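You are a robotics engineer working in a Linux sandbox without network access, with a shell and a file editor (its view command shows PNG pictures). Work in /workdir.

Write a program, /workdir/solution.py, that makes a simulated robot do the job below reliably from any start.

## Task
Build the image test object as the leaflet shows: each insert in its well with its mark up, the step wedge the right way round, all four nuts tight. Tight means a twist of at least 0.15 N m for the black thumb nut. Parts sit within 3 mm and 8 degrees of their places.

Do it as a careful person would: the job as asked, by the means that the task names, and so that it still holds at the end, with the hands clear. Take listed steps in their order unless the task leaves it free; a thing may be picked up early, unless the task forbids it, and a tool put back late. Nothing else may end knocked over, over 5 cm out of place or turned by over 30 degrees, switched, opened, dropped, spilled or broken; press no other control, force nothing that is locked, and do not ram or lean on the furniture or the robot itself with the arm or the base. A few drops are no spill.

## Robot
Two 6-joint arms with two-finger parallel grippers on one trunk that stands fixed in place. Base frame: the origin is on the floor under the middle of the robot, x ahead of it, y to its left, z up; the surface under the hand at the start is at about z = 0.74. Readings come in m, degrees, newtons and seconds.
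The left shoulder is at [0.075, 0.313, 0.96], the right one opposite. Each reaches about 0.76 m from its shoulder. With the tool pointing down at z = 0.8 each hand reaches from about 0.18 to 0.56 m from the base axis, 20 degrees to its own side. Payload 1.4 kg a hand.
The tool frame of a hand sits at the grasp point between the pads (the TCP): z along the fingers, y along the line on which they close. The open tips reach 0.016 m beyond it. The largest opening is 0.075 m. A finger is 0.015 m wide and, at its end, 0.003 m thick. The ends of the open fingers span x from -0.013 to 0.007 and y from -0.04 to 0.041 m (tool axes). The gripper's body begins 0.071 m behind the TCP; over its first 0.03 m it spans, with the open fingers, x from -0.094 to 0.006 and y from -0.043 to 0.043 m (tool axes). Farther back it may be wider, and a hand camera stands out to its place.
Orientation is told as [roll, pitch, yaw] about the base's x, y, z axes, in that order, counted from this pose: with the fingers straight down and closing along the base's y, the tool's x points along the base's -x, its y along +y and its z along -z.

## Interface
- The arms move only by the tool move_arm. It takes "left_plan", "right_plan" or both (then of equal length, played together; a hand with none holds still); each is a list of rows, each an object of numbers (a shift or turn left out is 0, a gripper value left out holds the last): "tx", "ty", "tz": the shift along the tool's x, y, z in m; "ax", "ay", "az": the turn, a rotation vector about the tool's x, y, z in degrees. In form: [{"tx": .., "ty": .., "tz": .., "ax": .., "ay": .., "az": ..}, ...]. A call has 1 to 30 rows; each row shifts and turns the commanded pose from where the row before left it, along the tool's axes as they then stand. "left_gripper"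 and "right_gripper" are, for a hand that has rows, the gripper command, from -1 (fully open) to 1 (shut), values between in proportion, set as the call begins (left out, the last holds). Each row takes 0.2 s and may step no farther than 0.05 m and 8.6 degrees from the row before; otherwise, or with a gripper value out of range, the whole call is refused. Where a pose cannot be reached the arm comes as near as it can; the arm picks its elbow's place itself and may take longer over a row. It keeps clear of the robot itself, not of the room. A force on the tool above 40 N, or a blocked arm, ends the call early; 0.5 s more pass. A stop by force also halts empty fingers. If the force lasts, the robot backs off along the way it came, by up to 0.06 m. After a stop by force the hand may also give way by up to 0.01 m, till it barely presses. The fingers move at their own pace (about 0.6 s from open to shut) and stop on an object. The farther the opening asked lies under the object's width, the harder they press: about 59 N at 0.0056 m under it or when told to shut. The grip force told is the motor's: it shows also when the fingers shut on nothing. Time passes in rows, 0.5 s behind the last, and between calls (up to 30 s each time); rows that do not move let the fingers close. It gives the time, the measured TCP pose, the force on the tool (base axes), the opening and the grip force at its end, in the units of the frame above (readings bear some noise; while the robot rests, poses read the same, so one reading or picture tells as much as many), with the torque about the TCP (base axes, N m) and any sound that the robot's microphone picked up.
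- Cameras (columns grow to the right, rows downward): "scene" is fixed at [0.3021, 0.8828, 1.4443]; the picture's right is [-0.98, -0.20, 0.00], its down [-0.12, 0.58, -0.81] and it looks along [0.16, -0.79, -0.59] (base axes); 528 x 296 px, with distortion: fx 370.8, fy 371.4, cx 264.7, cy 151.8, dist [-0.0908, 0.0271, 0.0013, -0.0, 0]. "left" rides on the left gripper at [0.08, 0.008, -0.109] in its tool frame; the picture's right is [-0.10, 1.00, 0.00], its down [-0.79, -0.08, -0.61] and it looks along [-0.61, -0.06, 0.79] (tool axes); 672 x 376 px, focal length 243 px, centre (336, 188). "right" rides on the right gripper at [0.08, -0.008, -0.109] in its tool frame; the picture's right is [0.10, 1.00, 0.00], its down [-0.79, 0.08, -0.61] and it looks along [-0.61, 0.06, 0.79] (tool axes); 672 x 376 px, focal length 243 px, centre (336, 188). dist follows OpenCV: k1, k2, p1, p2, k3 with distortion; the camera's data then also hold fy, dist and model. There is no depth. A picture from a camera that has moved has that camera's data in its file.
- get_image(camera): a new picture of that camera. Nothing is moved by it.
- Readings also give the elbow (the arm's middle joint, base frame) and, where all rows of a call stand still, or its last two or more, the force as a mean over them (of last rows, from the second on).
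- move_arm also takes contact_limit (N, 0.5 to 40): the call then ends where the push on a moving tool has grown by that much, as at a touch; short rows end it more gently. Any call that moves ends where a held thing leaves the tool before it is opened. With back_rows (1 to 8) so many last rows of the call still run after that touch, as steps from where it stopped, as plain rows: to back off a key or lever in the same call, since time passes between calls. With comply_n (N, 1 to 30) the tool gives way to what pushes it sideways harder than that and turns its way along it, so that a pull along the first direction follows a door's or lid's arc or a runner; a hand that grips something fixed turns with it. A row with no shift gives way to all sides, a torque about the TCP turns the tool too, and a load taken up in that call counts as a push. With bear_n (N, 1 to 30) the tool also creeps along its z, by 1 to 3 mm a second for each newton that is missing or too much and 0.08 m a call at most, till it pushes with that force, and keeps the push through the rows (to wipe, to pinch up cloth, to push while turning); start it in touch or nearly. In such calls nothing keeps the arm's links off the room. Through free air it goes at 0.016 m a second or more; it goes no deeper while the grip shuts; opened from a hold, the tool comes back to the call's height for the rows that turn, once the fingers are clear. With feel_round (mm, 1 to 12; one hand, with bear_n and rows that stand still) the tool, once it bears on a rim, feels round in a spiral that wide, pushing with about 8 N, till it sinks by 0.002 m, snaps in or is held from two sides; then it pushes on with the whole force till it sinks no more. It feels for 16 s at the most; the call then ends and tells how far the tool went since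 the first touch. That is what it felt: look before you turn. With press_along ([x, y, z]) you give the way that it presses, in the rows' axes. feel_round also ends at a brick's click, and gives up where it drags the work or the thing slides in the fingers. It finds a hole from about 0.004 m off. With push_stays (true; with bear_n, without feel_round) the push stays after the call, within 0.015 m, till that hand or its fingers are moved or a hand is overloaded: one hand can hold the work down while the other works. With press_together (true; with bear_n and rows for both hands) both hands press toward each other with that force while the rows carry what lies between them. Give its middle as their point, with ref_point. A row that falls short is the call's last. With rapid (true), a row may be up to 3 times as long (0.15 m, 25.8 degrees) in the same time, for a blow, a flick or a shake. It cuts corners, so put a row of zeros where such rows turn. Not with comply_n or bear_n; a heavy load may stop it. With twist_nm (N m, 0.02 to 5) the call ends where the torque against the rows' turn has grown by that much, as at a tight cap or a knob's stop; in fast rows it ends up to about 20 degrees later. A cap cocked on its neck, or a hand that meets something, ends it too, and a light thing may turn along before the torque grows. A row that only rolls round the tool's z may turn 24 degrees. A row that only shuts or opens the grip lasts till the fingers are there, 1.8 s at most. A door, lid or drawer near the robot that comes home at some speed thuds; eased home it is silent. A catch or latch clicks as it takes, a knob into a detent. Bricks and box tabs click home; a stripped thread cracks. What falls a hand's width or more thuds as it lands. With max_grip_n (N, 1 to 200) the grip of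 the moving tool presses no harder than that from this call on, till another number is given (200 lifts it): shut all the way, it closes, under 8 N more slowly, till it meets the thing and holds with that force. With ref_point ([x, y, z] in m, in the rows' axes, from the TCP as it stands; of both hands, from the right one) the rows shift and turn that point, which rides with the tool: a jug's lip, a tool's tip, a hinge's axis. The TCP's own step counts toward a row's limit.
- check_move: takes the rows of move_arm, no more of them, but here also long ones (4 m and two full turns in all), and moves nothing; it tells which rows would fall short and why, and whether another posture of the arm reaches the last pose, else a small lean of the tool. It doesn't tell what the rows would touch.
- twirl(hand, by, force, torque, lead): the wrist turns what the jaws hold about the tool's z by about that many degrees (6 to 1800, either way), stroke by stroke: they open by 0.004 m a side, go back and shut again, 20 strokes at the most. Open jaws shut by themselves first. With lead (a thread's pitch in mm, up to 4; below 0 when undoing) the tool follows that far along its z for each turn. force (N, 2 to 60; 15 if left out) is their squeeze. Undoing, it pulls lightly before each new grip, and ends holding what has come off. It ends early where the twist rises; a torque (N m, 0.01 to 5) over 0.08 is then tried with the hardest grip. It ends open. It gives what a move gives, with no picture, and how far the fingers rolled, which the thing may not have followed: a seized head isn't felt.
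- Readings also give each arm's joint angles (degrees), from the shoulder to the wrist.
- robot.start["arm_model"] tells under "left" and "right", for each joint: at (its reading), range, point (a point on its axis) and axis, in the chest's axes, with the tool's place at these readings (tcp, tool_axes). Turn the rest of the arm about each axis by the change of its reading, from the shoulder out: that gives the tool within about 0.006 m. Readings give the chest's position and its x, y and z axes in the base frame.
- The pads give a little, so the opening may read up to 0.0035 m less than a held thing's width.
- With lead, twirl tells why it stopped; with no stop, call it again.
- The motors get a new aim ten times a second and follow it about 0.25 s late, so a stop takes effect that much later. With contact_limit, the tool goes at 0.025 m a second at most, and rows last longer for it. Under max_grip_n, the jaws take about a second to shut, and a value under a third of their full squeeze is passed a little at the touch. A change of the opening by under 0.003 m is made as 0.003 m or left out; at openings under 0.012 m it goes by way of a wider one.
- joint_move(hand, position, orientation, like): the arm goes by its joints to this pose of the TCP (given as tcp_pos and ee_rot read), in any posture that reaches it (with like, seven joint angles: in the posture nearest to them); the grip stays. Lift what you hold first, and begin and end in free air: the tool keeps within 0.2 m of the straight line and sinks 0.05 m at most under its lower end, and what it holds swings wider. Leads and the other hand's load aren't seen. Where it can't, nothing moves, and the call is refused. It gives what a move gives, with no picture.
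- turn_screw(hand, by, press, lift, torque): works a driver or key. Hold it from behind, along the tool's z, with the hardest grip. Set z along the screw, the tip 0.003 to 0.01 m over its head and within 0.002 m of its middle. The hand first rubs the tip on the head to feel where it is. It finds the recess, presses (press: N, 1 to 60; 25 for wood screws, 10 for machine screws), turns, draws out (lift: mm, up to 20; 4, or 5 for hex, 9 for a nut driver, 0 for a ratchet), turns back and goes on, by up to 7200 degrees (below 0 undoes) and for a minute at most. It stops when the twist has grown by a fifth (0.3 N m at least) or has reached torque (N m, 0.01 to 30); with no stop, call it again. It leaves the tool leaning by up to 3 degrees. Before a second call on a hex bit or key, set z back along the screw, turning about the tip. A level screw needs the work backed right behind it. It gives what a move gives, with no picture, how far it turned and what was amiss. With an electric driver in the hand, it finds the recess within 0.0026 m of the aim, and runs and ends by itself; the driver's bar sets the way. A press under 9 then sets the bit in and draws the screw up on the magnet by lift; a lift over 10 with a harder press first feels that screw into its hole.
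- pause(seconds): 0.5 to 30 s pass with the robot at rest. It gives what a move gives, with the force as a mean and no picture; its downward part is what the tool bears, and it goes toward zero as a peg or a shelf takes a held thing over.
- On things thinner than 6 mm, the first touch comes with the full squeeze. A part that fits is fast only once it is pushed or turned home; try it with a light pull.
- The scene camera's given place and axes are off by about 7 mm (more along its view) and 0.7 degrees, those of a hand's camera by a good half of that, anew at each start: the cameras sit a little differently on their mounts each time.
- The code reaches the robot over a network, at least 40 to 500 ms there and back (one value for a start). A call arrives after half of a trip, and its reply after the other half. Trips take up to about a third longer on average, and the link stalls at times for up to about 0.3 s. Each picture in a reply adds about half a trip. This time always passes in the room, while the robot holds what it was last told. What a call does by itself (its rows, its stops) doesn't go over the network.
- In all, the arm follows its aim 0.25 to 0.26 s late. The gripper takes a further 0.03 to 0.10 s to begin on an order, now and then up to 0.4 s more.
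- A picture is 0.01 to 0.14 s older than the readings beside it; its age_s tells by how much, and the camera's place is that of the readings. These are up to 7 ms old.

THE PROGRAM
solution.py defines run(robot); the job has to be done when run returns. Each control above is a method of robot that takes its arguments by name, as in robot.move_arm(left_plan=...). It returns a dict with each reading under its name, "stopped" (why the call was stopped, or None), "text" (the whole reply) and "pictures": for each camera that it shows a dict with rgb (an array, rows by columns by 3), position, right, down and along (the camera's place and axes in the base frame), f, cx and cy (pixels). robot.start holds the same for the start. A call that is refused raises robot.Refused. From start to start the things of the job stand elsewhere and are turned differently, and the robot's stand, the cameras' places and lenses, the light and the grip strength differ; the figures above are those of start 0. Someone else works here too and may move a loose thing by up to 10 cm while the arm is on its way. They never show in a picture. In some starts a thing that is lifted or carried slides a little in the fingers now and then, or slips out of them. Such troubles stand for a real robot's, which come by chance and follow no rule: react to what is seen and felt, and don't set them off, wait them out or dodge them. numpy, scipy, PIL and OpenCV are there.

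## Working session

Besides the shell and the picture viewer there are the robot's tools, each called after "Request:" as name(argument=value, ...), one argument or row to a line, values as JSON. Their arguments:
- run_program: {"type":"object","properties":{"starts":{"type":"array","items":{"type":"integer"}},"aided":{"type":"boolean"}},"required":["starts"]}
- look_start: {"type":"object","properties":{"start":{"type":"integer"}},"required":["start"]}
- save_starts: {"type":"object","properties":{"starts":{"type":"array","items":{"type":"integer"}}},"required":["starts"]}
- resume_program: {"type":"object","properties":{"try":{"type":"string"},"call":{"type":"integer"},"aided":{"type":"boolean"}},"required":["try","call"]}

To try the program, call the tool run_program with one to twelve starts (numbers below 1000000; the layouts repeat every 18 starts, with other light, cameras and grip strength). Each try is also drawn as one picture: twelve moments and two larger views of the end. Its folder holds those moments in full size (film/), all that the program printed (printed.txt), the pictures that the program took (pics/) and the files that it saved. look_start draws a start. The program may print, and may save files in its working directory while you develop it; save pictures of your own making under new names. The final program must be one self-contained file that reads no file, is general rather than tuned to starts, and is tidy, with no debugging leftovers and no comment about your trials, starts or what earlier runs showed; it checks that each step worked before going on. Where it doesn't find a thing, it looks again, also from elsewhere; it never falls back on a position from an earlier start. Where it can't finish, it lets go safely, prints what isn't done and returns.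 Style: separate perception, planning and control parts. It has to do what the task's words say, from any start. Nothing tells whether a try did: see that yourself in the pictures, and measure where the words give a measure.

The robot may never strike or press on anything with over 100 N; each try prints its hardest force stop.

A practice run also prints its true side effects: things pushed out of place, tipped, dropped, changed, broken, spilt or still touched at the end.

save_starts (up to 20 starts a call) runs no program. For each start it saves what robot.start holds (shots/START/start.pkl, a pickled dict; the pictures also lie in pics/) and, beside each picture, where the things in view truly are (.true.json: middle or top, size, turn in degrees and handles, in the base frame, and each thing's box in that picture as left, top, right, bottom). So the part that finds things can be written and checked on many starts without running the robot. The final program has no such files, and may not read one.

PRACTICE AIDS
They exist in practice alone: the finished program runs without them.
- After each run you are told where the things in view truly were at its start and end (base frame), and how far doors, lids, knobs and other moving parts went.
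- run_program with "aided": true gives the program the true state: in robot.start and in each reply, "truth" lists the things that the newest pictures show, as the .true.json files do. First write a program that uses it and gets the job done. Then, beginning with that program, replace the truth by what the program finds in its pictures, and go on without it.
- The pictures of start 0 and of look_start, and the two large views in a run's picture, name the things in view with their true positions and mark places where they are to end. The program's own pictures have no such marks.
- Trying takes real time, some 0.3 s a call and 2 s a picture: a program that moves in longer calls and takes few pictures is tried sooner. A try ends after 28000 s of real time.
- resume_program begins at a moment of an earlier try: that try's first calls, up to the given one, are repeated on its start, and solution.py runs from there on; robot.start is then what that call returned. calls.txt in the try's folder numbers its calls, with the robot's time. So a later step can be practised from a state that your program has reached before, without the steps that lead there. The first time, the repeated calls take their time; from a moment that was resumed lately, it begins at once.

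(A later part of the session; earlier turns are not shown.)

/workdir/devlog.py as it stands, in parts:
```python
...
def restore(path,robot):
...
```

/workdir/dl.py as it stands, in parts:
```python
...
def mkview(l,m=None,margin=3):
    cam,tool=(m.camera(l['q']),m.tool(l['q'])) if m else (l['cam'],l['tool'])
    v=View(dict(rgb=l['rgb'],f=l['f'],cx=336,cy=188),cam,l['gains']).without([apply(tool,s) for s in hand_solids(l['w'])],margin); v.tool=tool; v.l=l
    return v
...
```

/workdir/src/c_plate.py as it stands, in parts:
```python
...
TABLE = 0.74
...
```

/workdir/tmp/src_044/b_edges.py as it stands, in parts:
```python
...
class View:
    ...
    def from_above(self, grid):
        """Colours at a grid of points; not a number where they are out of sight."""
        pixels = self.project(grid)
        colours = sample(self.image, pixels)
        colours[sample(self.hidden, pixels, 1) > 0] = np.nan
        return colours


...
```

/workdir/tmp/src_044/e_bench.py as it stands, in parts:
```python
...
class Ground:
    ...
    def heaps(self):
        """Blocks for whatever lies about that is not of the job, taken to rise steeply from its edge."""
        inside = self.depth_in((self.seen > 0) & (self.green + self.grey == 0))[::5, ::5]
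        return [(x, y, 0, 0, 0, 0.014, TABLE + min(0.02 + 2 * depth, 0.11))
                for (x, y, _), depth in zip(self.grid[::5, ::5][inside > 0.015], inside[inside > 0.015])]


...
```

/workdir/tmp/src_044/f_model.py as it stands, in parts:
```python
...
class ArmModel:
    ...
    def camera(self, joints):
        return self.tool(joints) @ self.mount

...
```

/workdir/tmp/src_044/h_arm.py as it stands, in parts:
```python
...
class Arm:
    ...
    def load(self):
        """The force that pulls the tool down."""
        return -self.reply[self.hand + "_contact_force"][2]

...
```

View /workdir/tmp/m.png

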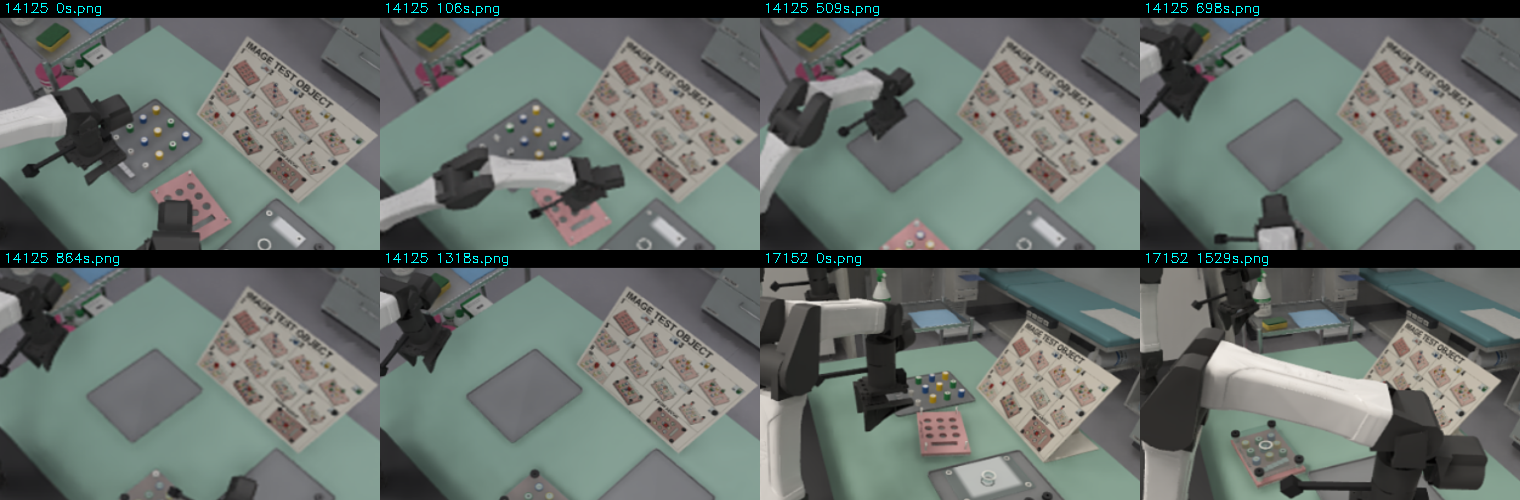

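```bash
cd /workdir; ./sl 046_start17152 622 660 170 | cut -c1-170 | head -44; echo ...; tail -12 runs/046_start17152/dev.txt | cut -c1-200; echo; ./sl 046_start14125 578 610 170 | cut -c1-170 | head -30
```

```text
[623] move rise<at_nut<pull_tight 4 miss [2.1 -0. 1.2 0.2 -0.2 -0.1] w40.5 z838.5
[623] TIGHT strokes 46
[623] CHECKPOINT 20 call 623 cpu 89
[623] grasp 0 red plug [31.7 -31.5 75.1] ('R', 0, False)
[625] move travel<take 11 miss [-0.8 -0.9 0.7 -0.1 0. -0.2] w40.5 z791.2
[626] confirm red plug False d [0. 0. 0. 0. 0. 0.] err [-12.7 -0.1 0.4]
[626] PRINT Trying again: the red plug is not where it was.
[629] move rise<free_hand<recover 4 miss [0.3 -0.3 2.1 -0. -0.1 -0.1] w47.3 z832.1
[631] plate search<recover n76 q0.84 d[3.3 8.2 -6.2 0.3 0.1 -0.9] err[14.2 8.8 -6.2 -0.1 0. -0.7]
[631] searched red plug [(array([34.3, -31. , 75.]), 0, np.float64(0.8))]
[631] grasp 0 red plug [34.3 -31. 75.] ('R', 0, False)
[632] move travel<take 5 miss [1.5 -0. 1.1 -0.1 -0.4 0.1] w42.0 z790.3
[633] confirm red plug True d [0.6 0.9 0.5 0. 0. -0.] err [13.3 5.6 -0.4]
[634] move slide<take 6 miss [1.1 0.1 -0.3 0.1 0.1 0.2] w42.0 z768.8
[635] close w22.7 26.8
[635] PRINT Trying again: the red plug cannot be put in as it is held.
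[636] move travel<set_down<free_hand 11 miss [1.7 -2.2 -0.4 -0.2 -0.2 -0.2] w22.7 z784.1
[637] move slide<set_down<free_hand 5 miss [-0.3 0.4 2.2 0.3 -0.1 -0.2] w22.7 z768.8
[640] searched red plug [(array([36.8, -33.6, 75.]), 0, np.float64(1.5))]
[640] grasp 0 red plug [36.8 -33.6 75.] ('R', 0, False)
[641] move travel<take 8 miss [-0.4 -0.4 0.9 0.2 -0.1 -0.2] w41.8 z790.1
[642] confirm red plug True d [-1.7 -1. 0.2 -0. 0. -0.] err [13. 5.4 -0.6]
[643] move slide<take 6 miss [-0.9 0.1 -0.6 0.2 -0. 0.3] w41.8 z768.3
[644] close w22.7 27.0
[644] PRINT Trying again: the red plug cannot be put in as it is held.
[645] move travel<set_down<free_hand 10 miss [-0.4 2.1 2.5 0. -0.1 0.2] w22.7 z786.4
[646] move slide<set_down<free_hand 5 miss [0.2 0.2 1.9 0.1 -0.1 0.1] w22.7 z767.8
[649] searched red plug [(array([36.8, -33.6, 75.]), 0, np.float64(2.1))]
[649] grasp 0 red plug [36.8 -33.6 75.] ('R', 0, False)
[650] move travel<take 8 miss [-0.2 -0.3 -0.4 -0.2 -0. 0.] w41.8 z788.5
[651] confirm red plug True d [-0. 0.5 0.7 0. -0. -0.] err [13.2 6.7 -0.4]
[652] move slide<take 6 miss [-0.1 -0.4 -1.2 0. -0. -0.1] w41.8 z767.9
[653] close w22.7 27.4
[653] PRINT Trying again: the red plug cannot be put in as it is held.
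[654] move travel<set_down<free_hand 10 miss [-0.5 0.3 -0.4 -0.1 0. 0.] w22.7 z782.7
[655] move slide<set_down<free_hand 5 miss [1.7 0.5 2.3 -0.1 -0.1 0.1] w22.7 z767.4
[658] searched red plug [(array([37. , -33.6, 75.]), 0, np.float64(2.8))]
[658] grasp 0 red plug [37. -33.6 75.] ('R', 0, False)
[659] move travel<take 8 miss [1.6 -0.1 0.1 0.1 -0.1 0.1] w41.8 z789.4
[660] confirm red plug True d [-0.4 -0.8 0.4 -0. 0. -0.] err [13.3 5.6 -0.3]
...
    chaos_step(job,k); step(); checkpoint(job,k+1)
                       ~~~~^^
  File "/workdir/src/i_job.py", line 430, in complete
    raise Setback(f"the {seat.kind.name} could not be put in")
h_arm.Setback: the red plug could not be put in

[762 1519s]   move travel<set_down<free_hand 10 miss [ 1.1  0.1  1.3 -0.  -0.4  0.1] w22.7 z785.1
[763 1521s]   move slide<set_down<free_hand 5 miss [ 0.1  0.9  2.1 -0.  -0.3 -0.2] w22.7 z768.0
[764 1522s]   move release<let_go<set_down 1 miss [-0.3  0.3  0.1 -0.   0.1  0. ] w22.7 z768.1
[766 1524s]   move rise<let_go<set_down 4 miss [-1.3  0.1 -0.9 -0.   0.4  0. ] w30.6 z794.4
[767 1525s]   move release<free_hand<withdraw 1 miss [ 0.6 -0.7 -0.1  0.  -0.1  0. ] w40.3 z967.6
[770 1529s] DONE 19

[580] move rise<at_nut<pull_tight 4 miss [-0.4 -0.4 -0.6 -0.1 0. 0.1] w40.5 z834.7
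[580] TIGHT strokes 50
[580] CHECKPOINT 20 call 580 cpu 53
[580] grasp 0 red plug [36.4 -20.2 75.] ('R', 0, False)
[582] move travel<take 8 miss [-0.6 -0.4 0.6 -0.1 -0. 0.] w40.5 z789.5
[583] confirm red plug False d [0. 0. 0. 0. 0. 0.] err [69.7 43.6 -1.2]
[583] PRINT Trying again: the red plug is not where it was.
[586] move rise<free_hand<recover 5 miss [-0.6 -0. -1.2 -0. 0.1 0.2] w47.6 z828.8
[588] plate search<recover n274 q0.71 d[-0.2 0.7 -0. 0.1 -0.5 -0.1] err[7.2 1. -0.4 0.3 -0. 0.6]
[590] plate search<recover None None 
[590] searched red plug [(array([30.1, -24.5, 75.2]), 0, np.float64(0.4))]
[590] grasp 0 red plug [30.1 -24.5 75.2] ('R', 0, False)
[591] move travel<take 12 miss [0.3 0.3 0.2 0.2 0.2 -0.1] w41.5 z790.9
[592] confirm red plug True d [-0.3 -1. -0.5 -0.1 0. 0.] err [6.5 -0.1 0.1]
[593] move slide<take 6 miss [0.1 0.8 0.2 0.2 -0. -0.3] w41.5 z769.8
[594] close w22.8 25.8
[595] move travel<approach<put 17 miss [-0.3 0.8 1.6 0.3 -0.1 -0.] w22.8 z836.8
[596] held q0.90 c0.93 s0.50 d [-0.1 0.1 0.1 -0. 0.1 0.]
[596] plate find_plate<approach n224 q0.73 d[0.7 -0.5 0.6 -0.1 -0.1 -0.1] err[7.8 0.5 0.3 0.2 -0.1 0.6]
[597] move slide<put 4 miss [-0.2 0.3 -0.1 0. -0. 0.1] w22.8 z830.8
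[598] move trace<press<put 8 miss [0.1 -1.3 -10.2 -0.2 0.2 -0.3] w22.8 z814.6
[598] CONTACT red plug -12.2 off [0.1 -1.3]
[598] SUNK True [0.1 -1.3 0.8]
[602] plate inspect<finish n232 q0.76 d[-0.3 0.5 0.2 0.2 -0.1 0.1] err[7.5 0.9 0.5 0.4 -0.3 0.6]
[602] height -0.5 q0.73 c0.96 s1.00 true [1. -0. 0. -0.]
[602] CHECKPOINT 21 call 602 cpu 56
[608] DONE 20
```

```bash
cd /workdir; python3 - <<'E'
import pickle
M=pickle.load(open('runs/046_start17152/log.pkl','rb'))['moves']
for m in M[-2:]: print(m['call'],m['tag'],m['k'],m['d']['text'][:330].replace('\n',' | '),m['d']['right_joint angles'])
E
./sl 046_start15134 272 284 170 | cut -c1-150;./sl 046_start15134 366 376 170 | cut -c1-150; grep "grasp.*nut" runs/046_start14125/dev.txt | cut -c1-120; grep -c . runs/046_start14125/dev.txt; ./r q7 3 .8 046_start14125:20,22,588,590,592,602
```

```text
768 send<release<free_hand<withdraw {'left_plan': 1, 'left_gripper': -0.2613333333333334} clock: 1526.3 | left_tcp_pos: [0.3491, 0.431, 0.9642] | left_ee_rot: [0.1, -4.7, 25.0] | left_contact_force: [1.6, 0.9, 0.8] | left_mean force: [1.41, 1.09, 0.75] | left_wrist_torque: [0.01, -0.01, 0.01] | left_grip_width: 0.0473 | left_gripper_force: 0.1 | left_joint angles: [-24.4, 15.2, 0.0, 90.3, 69.8, 90.1, 0.6] | left_elbow: [0.141, 0.337,  [-7.2, 24.2, 0.0, 119.2, 33.1, 90.3, -6.8]
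769 send<play<travel<park<withdraw {'right_plan': 11} clock: 1529.1 | left_tcp_pos: [0.3491, 0.431, 0.9642] | left_ee_rot: [0.1, -4.7, 25.0] | left_contact_force: [1.2, 1.4, 0.9] | left_wrist_torque: [-0.01, -0.01, 0.01] | left_grip_width: 0.0473 | left_gripper_force: 0.1 | left_joint angles: [-24.4, 15.2, 0.0, 90.3, 69.8, 90.1, 0.6] | left_elbow: [0.141, 0.337, 1.2149] | right_tcp_pos: [0.3466, -0. [-25.1, 14.9, 0.0, 90.3, 70.0, 90.1, -0.1]
[275] plate inspect<finish n269 q0.73 d[-0.4 0.5 -0.3 0.1 0. 0.] err[19.8 1.5 -1.2 0.4 -0.2 -0.1]
[275] height -0.2 q0.78 c0.97 s0.73 true [0.1 1.2 1. -0.]
[275] CHECKPOINT 15 call 275 cpu 44
[275] grasp 0 cover [56.3 -28. 75.3] ('R', 10, False)
[277] move travel<take 14 miss [-0.3 0.1 -1.2 0. 0.2 0.1] w53.7 z777.4
[278] confirm cover True d [-1.3 1.3 1. 0.1 -0.1 0.1] err [16.2 -2.4 0.9]
[279] move slide<take 4 miss [-1.5 -0.1 -2.1 0.1 0.4 0.] w53.7 z767.5
[280] close w35.4 29.9
[281] STOPPED stopped in row 10 (right hand): the held thing left the tool; the commanded pose is now the measured one
[281] PRINT Trying again: stopped in row 10 (right hand): the held thing left the tool.
[367] plate search n262 q0.78 d[3.7 1.5 -0.8 -0.1 -1. 0.] err[20.8 0.2 -1. -0. -0.1 -0.2]
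[367] searched cover [(array([55.5, -22.1, 75.6]), 1, np.float64(0.7))]
[367] grasp 1 cover [55.5 -22.1 75.6] ('R', 0, False)
[369] move travel<take 22 miss [2.7 0.3 3.3 0.3 -0.3 0.1] w54.0 z785.3
[370] confirm cover False d [0. 0. 0. 0. 0. 0.] err [21.1 3.7 -3.6]
[371] move slide<take 5 miss [2. 0.6 3.9 0.4 -0.5 -0.1] w54.0 z775.3
[372] move slide<take 4 miss [0.4 -0.4 2.8 0.2 -0.2 -0.1] w42.9 z773.1
[373] close w35.1 29.4
[374] STOPPED stopped in row 5 (right hand): the held thing left the tool; the commanded pose is now the measured one
[374] PRINT Trying again: stopped in row 5 (right hand): the held thing left the tool.
[287 596s] grasp 0 nut [ 49.9 -28.5  75.1] ('R', 0, False)
[353 749s] grasp 0 nut [ 55.  -28.5  75.1] ('R', 0, False)
[414 891s] grasp 0 nut [ 60.1 -28.5  75.1] ('R', 20, array([32. , 12.8]))
[424 913s] grasp 0 nut [32.  12.8 74.7] ('L', 0, False)
[485 1061s] grasp 0 nut [ 65.1 -28.5  75.2] ('R', 30, array([ 40., -40.]))
[496 1088s] grasp 0 nut [ 40.4 -40.2  74.8] ('R', 0, False)
649
```

View /workdir/tmp/m.png

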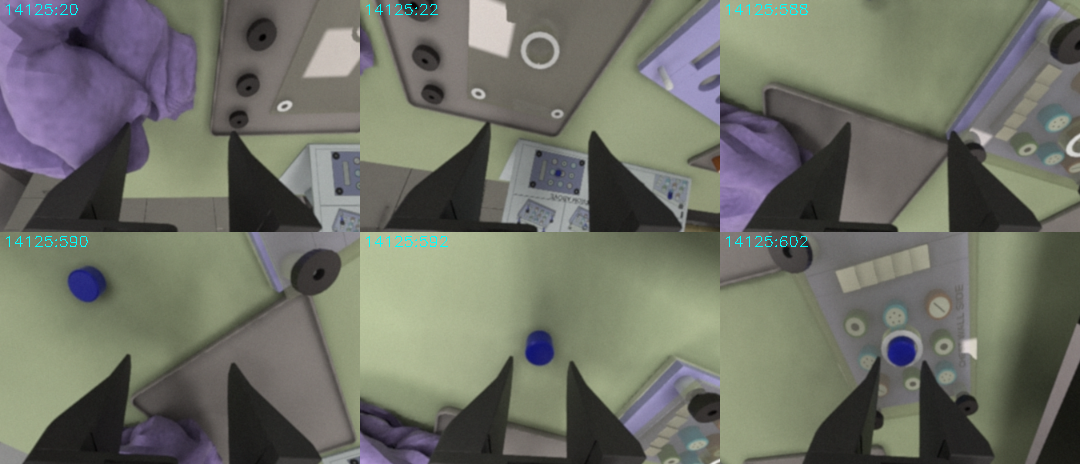

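```bash
cd /workdir; ./sl 046_start14125 485 503 170 | cut -c1-130; cat > tmp/h5.py <<'E'
from dl import *
import devlog
job=devlog.restore('runs/%s/ck%s.pkl'%tuple(sys.argv[1:3]),None); b=job.bench
H=np.array(b.ground.heaps()); H=H[H[:,1]<-.1]
xs=np.unique(H[:,0].round(3)); ys=np.unique(H[:,1].round(3))
print('     '+' '.join('%2.0f'%(x*100) for x in xs))
for y in ys[::-1]: print('%4.0f '%(y*100)+' '.join(next(('%2.0f'%((h[6]-TABLE)*100) for h in H if abs(h[0]-x)+abs(h[1]-y)<.002),' .') for x in xs))
M=pickle.load(open('runs/%s/log.pkl'%sys.argv[1],'rb'))['moves']
for m in M:
    if int(sys.argv[3])<=m['call']<=int(sys.argv[4]) and m['n']=='move_arm': d=m['d']; print(m['call'],m['tag'][5:30],d['right_tcp_pos'],d['right_ee_rot'],d['right_contact_force'])
E
./r h5 046_start14125 19 489 502; rm -f dev.txt; ./r q7 3 .8 046_start14125:16,18,417,488,498,583
```

```text
[485] move rise<at_nut<pull_tight 4 miss [-0.2 -0.2 -0. -0. -0. -0.1] w40.1 z837.1
[485] TIGHT strokes 35
[485] CHECKPOINT 19 call 485 cpu 48
[485] grasp 0 nut [65.1 -28.5 75.2] ('R', 30, array([40., -40.]))
[488] move travel<take 16 miss [1. -1.4 0.7 -0.4 -0.3 0.] w42.2 z788.2
[489] confirm nut True d [5.5 0.7 0.9 0. 0. 0.] err None
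[490] move slide<take 6 miss [0.6 -1.1 1.9 -0.4 -0.1 -0.1] w42.2 z768.8
[491] close w23.1 27.9
[492] move travel<set_down 23 miss [-1.4 -0.8 -0.2 -0.2 0.4 -0.2] w22.8 z777.9
[493] move slide<set_down 5 miss [4.1 -1.7 4.3 -0.4 -0.7 -0.2] w22.8 z764.5
[496] grasp 0 nut [40.4 -40.2 74.8] ('R', 0, False)
[497] move travel<take 12 miss [1.6 -0.6 0.2 -0.1 -0.1 0.2] w41.8 z783.6
[498] confirm nut True d [2.5 -0. -0.6 -0. -0. 0.] err None
[499] move slide<take 6 miss [0.1 -0.5 0.9 -0.1 -0.2 -0.1] w41.8 z762.2
[500] close w23.1 27.7
[502] move travel<approach<put 29 miss [-1.5 -1.5 -3.1 -0.3 0.4 -0.2] w22.8 z817.4
[503] held q0.60 c0.98 s0.57 d [0.4 0.1 -0.7 0. -1.2 0.]
[503] plate find_plate<approach n236 q0.72 d[1. -1.7 -0.4 -0.4 -0.2 0.1] err[7.4 -0.1 -0.7 0.1 -0.1 0.1]
     54 56 58 60 62 64 66 68 70 72 74
 -36  .  .  .  .  5  .  .  .  .  .  .
 -38  .  .  8  9  9  5  .  .  .  .  .
 -40  .  7 10 11  9  5  .  .  .  .  .
 -42  6 10 11 11  9  5  .  .  .  .  .
 -44  .  8 11 11 10  7  .  .  .  .  .
 -46  .  9 11 11 11  8  .  .  .  .  .
 -48  5  9 11 11 11  9  7  .  .  .  .
 -50  5  9 11 11 11 11 10  7  .  .  .
 -52  5  9 11 11 11 11 11 10  6  .  .
 -54  5  9 11 11 11 11 11 11  9  6  .
 -56  5  9 11 11 11 11 11 11 11  9  6
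 -58  5  8 11 11 11 11 11 11 11 11 10
 -60  .  6  9 11 11 11 11 11 11 11 11
 -62  .  .  6 10 11 11 11 11 11 11 11
 -64  .  .  5  9 11 11 11 11 11 11 11
490 play<slide<take<fill [0.6444, -0.2872, 0.7646] [-1.5, -28.2, 2.3] [-3.0, -0.8, 1.0]
491 close<take<fill<complete [0.6444, -0.2869, 0.7645] [-1.5, -28.2, 2.3] [-0.1, 0.4, 0.3]
492 play<travel<set_down<fill [0.3872, -0.3998, 0.7721] [-2.1, -27.7, -15.6] [-1.5, -0.1, 0.5]
493 play<slide<set_down<fill [0.3929, -0.4007, 0.7583] [-2.0, -28.9, -15.6] [0.1, -0.3, 2.8]
494 play<release<let_go<set_d [0.3928, -0.4015, 0.7583] [-2.1, -28.8, -15.6] [-2.6, 0.6, 0.6]
495 release<let_go<set_down<f [0.3944, -0.4012, 0.759] [-2.2, -29.1, -15.5] [-0.2, 0.4, 0.2]
496 play<rise<let_go<set_down [0.3942, -0.4013, 0.7849] [-2.2, -29.3, -15.5] [-0.3, -0.4, -0.4]
497 play<travel<take<fill [0.3977, -0.4026, 0.7822] [-0.1, 1.9, -15.9] [-1.2, 0.1, -0.1]
499 play<slide<take<fill [0.3987, -0.4025, 0.7607] [-0.1, 1.8, -16.2] [-2.7, 1.3, 0.0]
500 close<take<fill<complete [0.3991, -0.4022, 0.7608] [-0.1, 1.8, -16.1] [-0.1, -0.7, -0.1]
501 play<travel<approach<put [0.2712, -0.1086, 0.8174] [1.6, -0.6, 115.8] [-0.1, 0.2, 0.9]
502 play<travel<approach<put [0.2714, -0.1102, 0.8179] [1.7, -0.5, 115.6] [-1.0, 0.0, -0.5]Traceback (most recent call last):
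  File "<string>", line 1, in <module>
    import sys; sys.path[:0]=['/workdir','/workdir/src']; sys.argv=sys.argv[1:]; exec(open('tmp/'+sys.argv[0]+'.py').read())
                                                                                 ~~~~^^^^^^^^^^^^^^^^^^^^^^^^^^^^^^^^^^^^^^^
  File "<string>", line 7, in <module>
StopIteration
```

View /workdir/tmp/m.png

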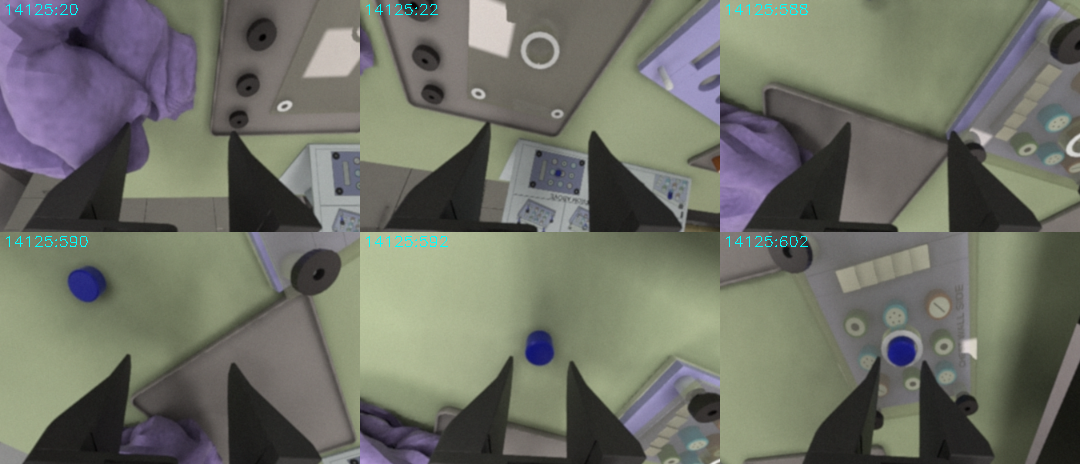

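```bash
cd /workdir; grep "confirm \(nut\|cover\)" runs/046_start14125/dev.txt | cut -c1-40 | tr '\n' ' '; C=$(grep "confirm \(nut\|cover\)" runs/046_start14125/dev.txt | sed 's/^\[\([0-9]*\).*/\1/' | tr '\n' ','); ./r q7 4 .8 046_start14125:${C}583
```

```text
[270 555s]  confirm cover True d [ 0.8   [289 602s]  confirm nut True d [ 1.7  3. [356 755s]  confirm nut True d [ 3.9  2. [417 896s]  confirm nut True d [ 5.4  2. [427 924s]  confirm nut True d [-3.1  0. [489 1071s]  confirm nut True d [5.5 0.7 [498 1092s]  confirm nut True d [ 2.5 -0 
```

View /workdir/tmp/m.png

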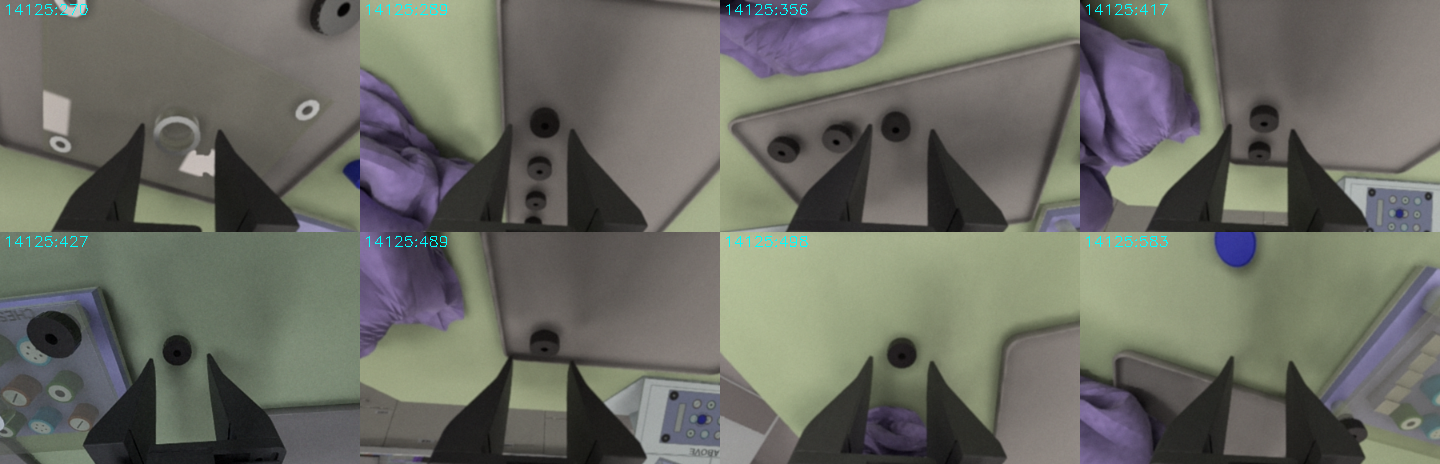

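```bash
cd /workdir; grep -n "def hand_solids" -A16 src/f_model.py; grep -n "CAMERA_BOX" src/f_model.py; cat > tmp/h6.py <<'E'
from dl import *
D=load(sys.argv[1]); xs=np.arange(.44,.72,.02); ys=np.arange(-.30,-.62,-.02)+float(sys.argv[3]); zs=np.arange(0,.2,.01)
G=box(ys,xs,TABLE+zs)[:,[1,0,2]]
for upto in (30,int(sys.argv[2])):
  free=np.zeros(len(G)); seen=np.zeros(len(G))
  for l in D['log']:
    if l['call']>upto or l['h']!='right': continue
    v=mkview(l); c=v.from_above(G[None])[0]; ok=np.isfinite(c).all(1)&((G-v.eye)@v.camera[:3,2]>.03)
    pink=(c[:,0]>1.5*c[:,1])|(c.sum(1)<.02); seen+=ok; free+=ok&~pink
  occ=((free==0)&(seen>0)).reshape(len(ys),len(xs),len(zs))
  print('     '+' '.join('%5.0f'%(x*100) for x in xs[:10]))
  for i,y in list(enumerate(ys))[1:12]: print('%4.0f '%(y*100)+' '.join(('%2d-%2d'%(np.nonzero(o)[0][0],np.nonzero(o)[0][-1]) if o.any() else '    .') for o in occ[i][:10]))
E
./r h6 046_start14125 500 0
```

```text
11:def hand_solids(width):
12-    """The gripper at an opening as convex solids, in the tool frame."""
13-    solids = [box((-0.094, 0.006), (-0.046, 0.046), (-0.11, -0.062))]
14-    for side in (1, -1):
15-        tip, knee, root = (box((back, 0.006), side * (width / 2 + np.array([0, thick])), (z,))
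16-                           for z, back, thick in ((0.016, -0.005, 0.0024), (-0.006, -0.023, 0.0063),
17-                                                  (-0.068, -0.072, 0.028)))
18-        solids += [np.stack(ends, 1).reshape(8, 3) for ends in ((tip, knee), (knee, root))]
19-    return solids
20-
21-
22-def finger_shape(width):
23-    """The outline of the finger tips as the hand's camera sees it."""
24-    lines = (((6, 2.7, 14), (6, 5.9, -4), (0, 1, 0), 1.5), ((4, 0.1, 16), (-3, 0.1, 16), (0, -1, 0), 1.5),
25-             ((-8, -0.2, 12.5), (-24, -0.2, -8), (0, -1, 0), 3), ((6, 0.5, 14.7), (6, 1.5, 14.7), UP, 0.3))
26-    rows = []
27-    for mirror in (np.ones(3), np.array([1, -1, 1])):
8:CAMERA_BOX = box((0.064, 0.096), (-0.026, 0.026), (-0.128, -0.092))
        44    46    48    50    52    54    56    58    60    62
 -32     .     .     .     .     .     .     .     .     .     .
 -34     .  8- 9 15-18     .     .     .     .     .     .     .
 -36     .  8- 9  6- 8  5-18  8-14  4-12  2-10  1- 8  1- 5  0- 3
 -38     .  6- 9  4- 7  3-18  2-16  3-12  2-14  1- 8  0- 6  0- 3
 -40     .  4- 9  2- 7  1-17  0-17  0-15  1-12  0- 8  0- 8  0-10
 -42     .     .  0- 3  0-15  0-16  0-15  0-15  0-11  0- 8  0- 4
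 -44     .     .     .  9-13  2-15  0-15  0-14  0-13  0-11  0- 7
 -46     .     .     .  9-11  2-14  0-14  0-14  0-13  0-12  0-11
 -48     .     .     .  9- 9  2-12  0-13  0-13  0-12  0-12  0-11
 -50     .     .     .     .  1- 9  0-12  0-12  0-12  0-11  0-11
 -52     .     .     .     .  1- 7  0-10  0-11  0-11  0-11  0-10
        44    46    48    50    52    54    56    58    60    62
 -32     .     .     .     .     .     .     .     .     .     .
 -34     . 10-13 15-18     .     .     .     .     .     .     .
 -36     .  8-12  6-12  5-18 12-14  4-12  2-10  1- 7  1- 5  0- 2
 -38     .  6-12  4-11  3-18  2-16  3-12  2-14  1- 8  0- 6  0- 3
 -40     .  4-12  2-11  1-17  0-17  0-15  1-12  0-11  0-13  0-10
 -42     .  5-11  0-11  0-15  0-16  0-15  0-15  0-11  0-11  0-13
 -44     .  4- 8  0-11  0-13  0-15  0-15  0-14  0-13  0-11  0-10
 -46     .  5- 5  0-10  0-11  0-14  0-14  0-14  0-13  0-12  0-11
 -48     .     .  0- 8  0-10  0-12  0-13  0-13  0-12  0-12  0-11
 -50     .     .  0- 4  0-10  0- 9  0-12  0-12  0-12  0-11  0-11
 -52     .     .  3- 3  0- 8  0- 9  0-10  0-11  0-11  0-11  0-10
```

```bash
cd /workdir; ./r h5 046_start15134 15 280 284 | cut -c1-130; ./r h5 046_start15134 15 371 375 | tail -4| cut -c1-130; rm -f dev.txt; grep "searched cover\|confirm cover\|grasp.*cover" runs/046_start15134/dev.txt | sed 's/  */ /g' | cut -c1-110; python3 - <<'E'
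import pickle,glob
L=sum([pickle.load(open(f,'rb')) for f in sorted(glob.glob('runs/046_start15134/views*.pkl'))],[]); p=None
for l in L:
    for t in l['truth'] or []:
        if 'cover' in t['name'] and (tuple(t['centre']),t['yaw'])!=p and l['call']<420: p=(tuple(t['centre']),t['yaw']); print(l['call'],p)
print([l['call'] for l in L if 276<l['call']<310 or 364<l['call']<400])
E
```

```text
     54 56 58 60 62 64 66 68 70 72 74
 -48  .  .  5  7  8  8  5  .  .  .  .
 -50  .  .  8 11 11 10  6  .  .  .  .
 -52  6  8 10 11 11  9  5  .  .  .  .
 -54  6 10 11 11 11 10  7  .  .  .  .
 -56  6 10 11 11 11 11  9  7  5  .  .
 -58  6  9 11 11 11 11 11 11  8  .  .
 -60  .  6 10 11 11 11 11 11 10  7  .
 -62  .  .  7 11 11 11 11 11 11 10  8
 -64  .  .  6 10 11 11 11 11 11 11 11
280 close<take<fill<complete [0.5441, -0.2765, 0.7682] [-1.8, -6.4, -53.7] [-0.7, 0.3, 0.3]
281 play<travel<approach<put [0.5143, -0.1816, 0.8578] [-0.2, -6.0, -28.9] [2.1, 0.3, -0.1]
282 play<release<free_hand<re [0.5143, -0.1815, 0.8575] [-0.3, -6.0, -28.9] [-5.2, -1.0, -0.7]
283 release<free_hand<recover [0.5145, -0.1819, 0.8577] [-0.3, -6.0, -28.9] [-1.7, -0.9, -0.7]
372 play<slide<take<fill [0.5388, -0.2235, 0.7708] [3.3, -2.0, 97.3] [2.5, 0.7, 0.1]
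373 close<take<fill<complete [0.5381, -0.2231, 0.7707] [3.4, -1.9, 97.4] [0.9, 0.0, 0.7]
374 play<travel<approach<put [0.5393, -0.2203, 0.8368] [2.6, -1.6, 96.6] [-2.8, -1.5, -0.4]
375 play<release<free_hand<re [0.5401, -0.2197, 0.8374] [2.4, -1.6, 96.6] [-2.4, -0.8, -1.2]
[50 75s] searched cover [(array([ 56.3, -28. , 75.3]), 0, np.float64(5.5))]
[275 531s] grasp 0 cover [ 56.3 -28. 75.3] ('R', 10, False)
[278 540s] confirm cover True d [-1.3 1.3 1. 0.1 -0.1 0.1] err [16.2 -2.4 0.9]
[302 592s] searched cover [(array([ 55. , -22.7, 75.9]), 1, np.float64(0.4))]
[302 592s] grasp 1 cover [ 55. -22.7 75.9] ('R', 0, False)
[304 600s] confirm cover False d [0. 0. 0. 0. 0. 0.] err [16.5 -1.7 -0.9]
[325 646s] searched cover [(array([ 54.6, -22.3, 76.1]), 1, np.float64(0.3))]
[325 646s] grasp 1 cover [ 54.6 -22.3 76.1] ('R', 10, False)
[327 651s] confirm cover False d [0. 0. 0. 0. 0. 0.] err [12.5 2.4 0.9]
[361 730s] searched cover []
[367 747s] searched cover [(array([ 55.5, -22.1, 75.6]), 1, np.float64(0.7))]
[367 747s] grasp 1 cover [ 55.5 -22.1 75.6] ('R', 0, False)
[370 760s] confirm cover False d [0. 0. 0. 0. 0. 0.] err [21.1 3.7 -3.6]
[383 785s] searched cover [(array([ 54.9, -22.9, 75.9]), 1, np.float64(0.4))]
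[383 785s] grasp 1 cover [ 54.9 -22.9 75.9] ('R', 10, False)
[385 790s] confirm cover False d [0. 0. 0. 0. 0. 0.] err [17.2 -2.3 -1.1]
[392 800s] searched cover [(array([ 54.8, -22.6, 75.9]), 2, np.float64(0.3))]
[392 800s] grasp 2 cover [ 54.8 -22.6 75.9] ('R', 0, False)
[394 807s] confirm cover True d [ 2. -2.4 0. 1.1 0.4 0.5] err [17.5 -1.8 -0.9]
5 ((0.545, -0.276, 0.753), 0.0)
286 ((0.534, -0.225, 0.76), 11.0)
379 ((0.532, -0.227, 0.76), 12.0)
398 ((0.318, 0.002, 0.81), -80.0)
405 ((0.316, 0.005, 0.788), -80.0)
[278, 286, 288, 290, 292, 294, 296, 298, 300, 302, 304, 309, 365, 367, 370, 379, 381, 383, 385, 390, 392, 394, 398]
```

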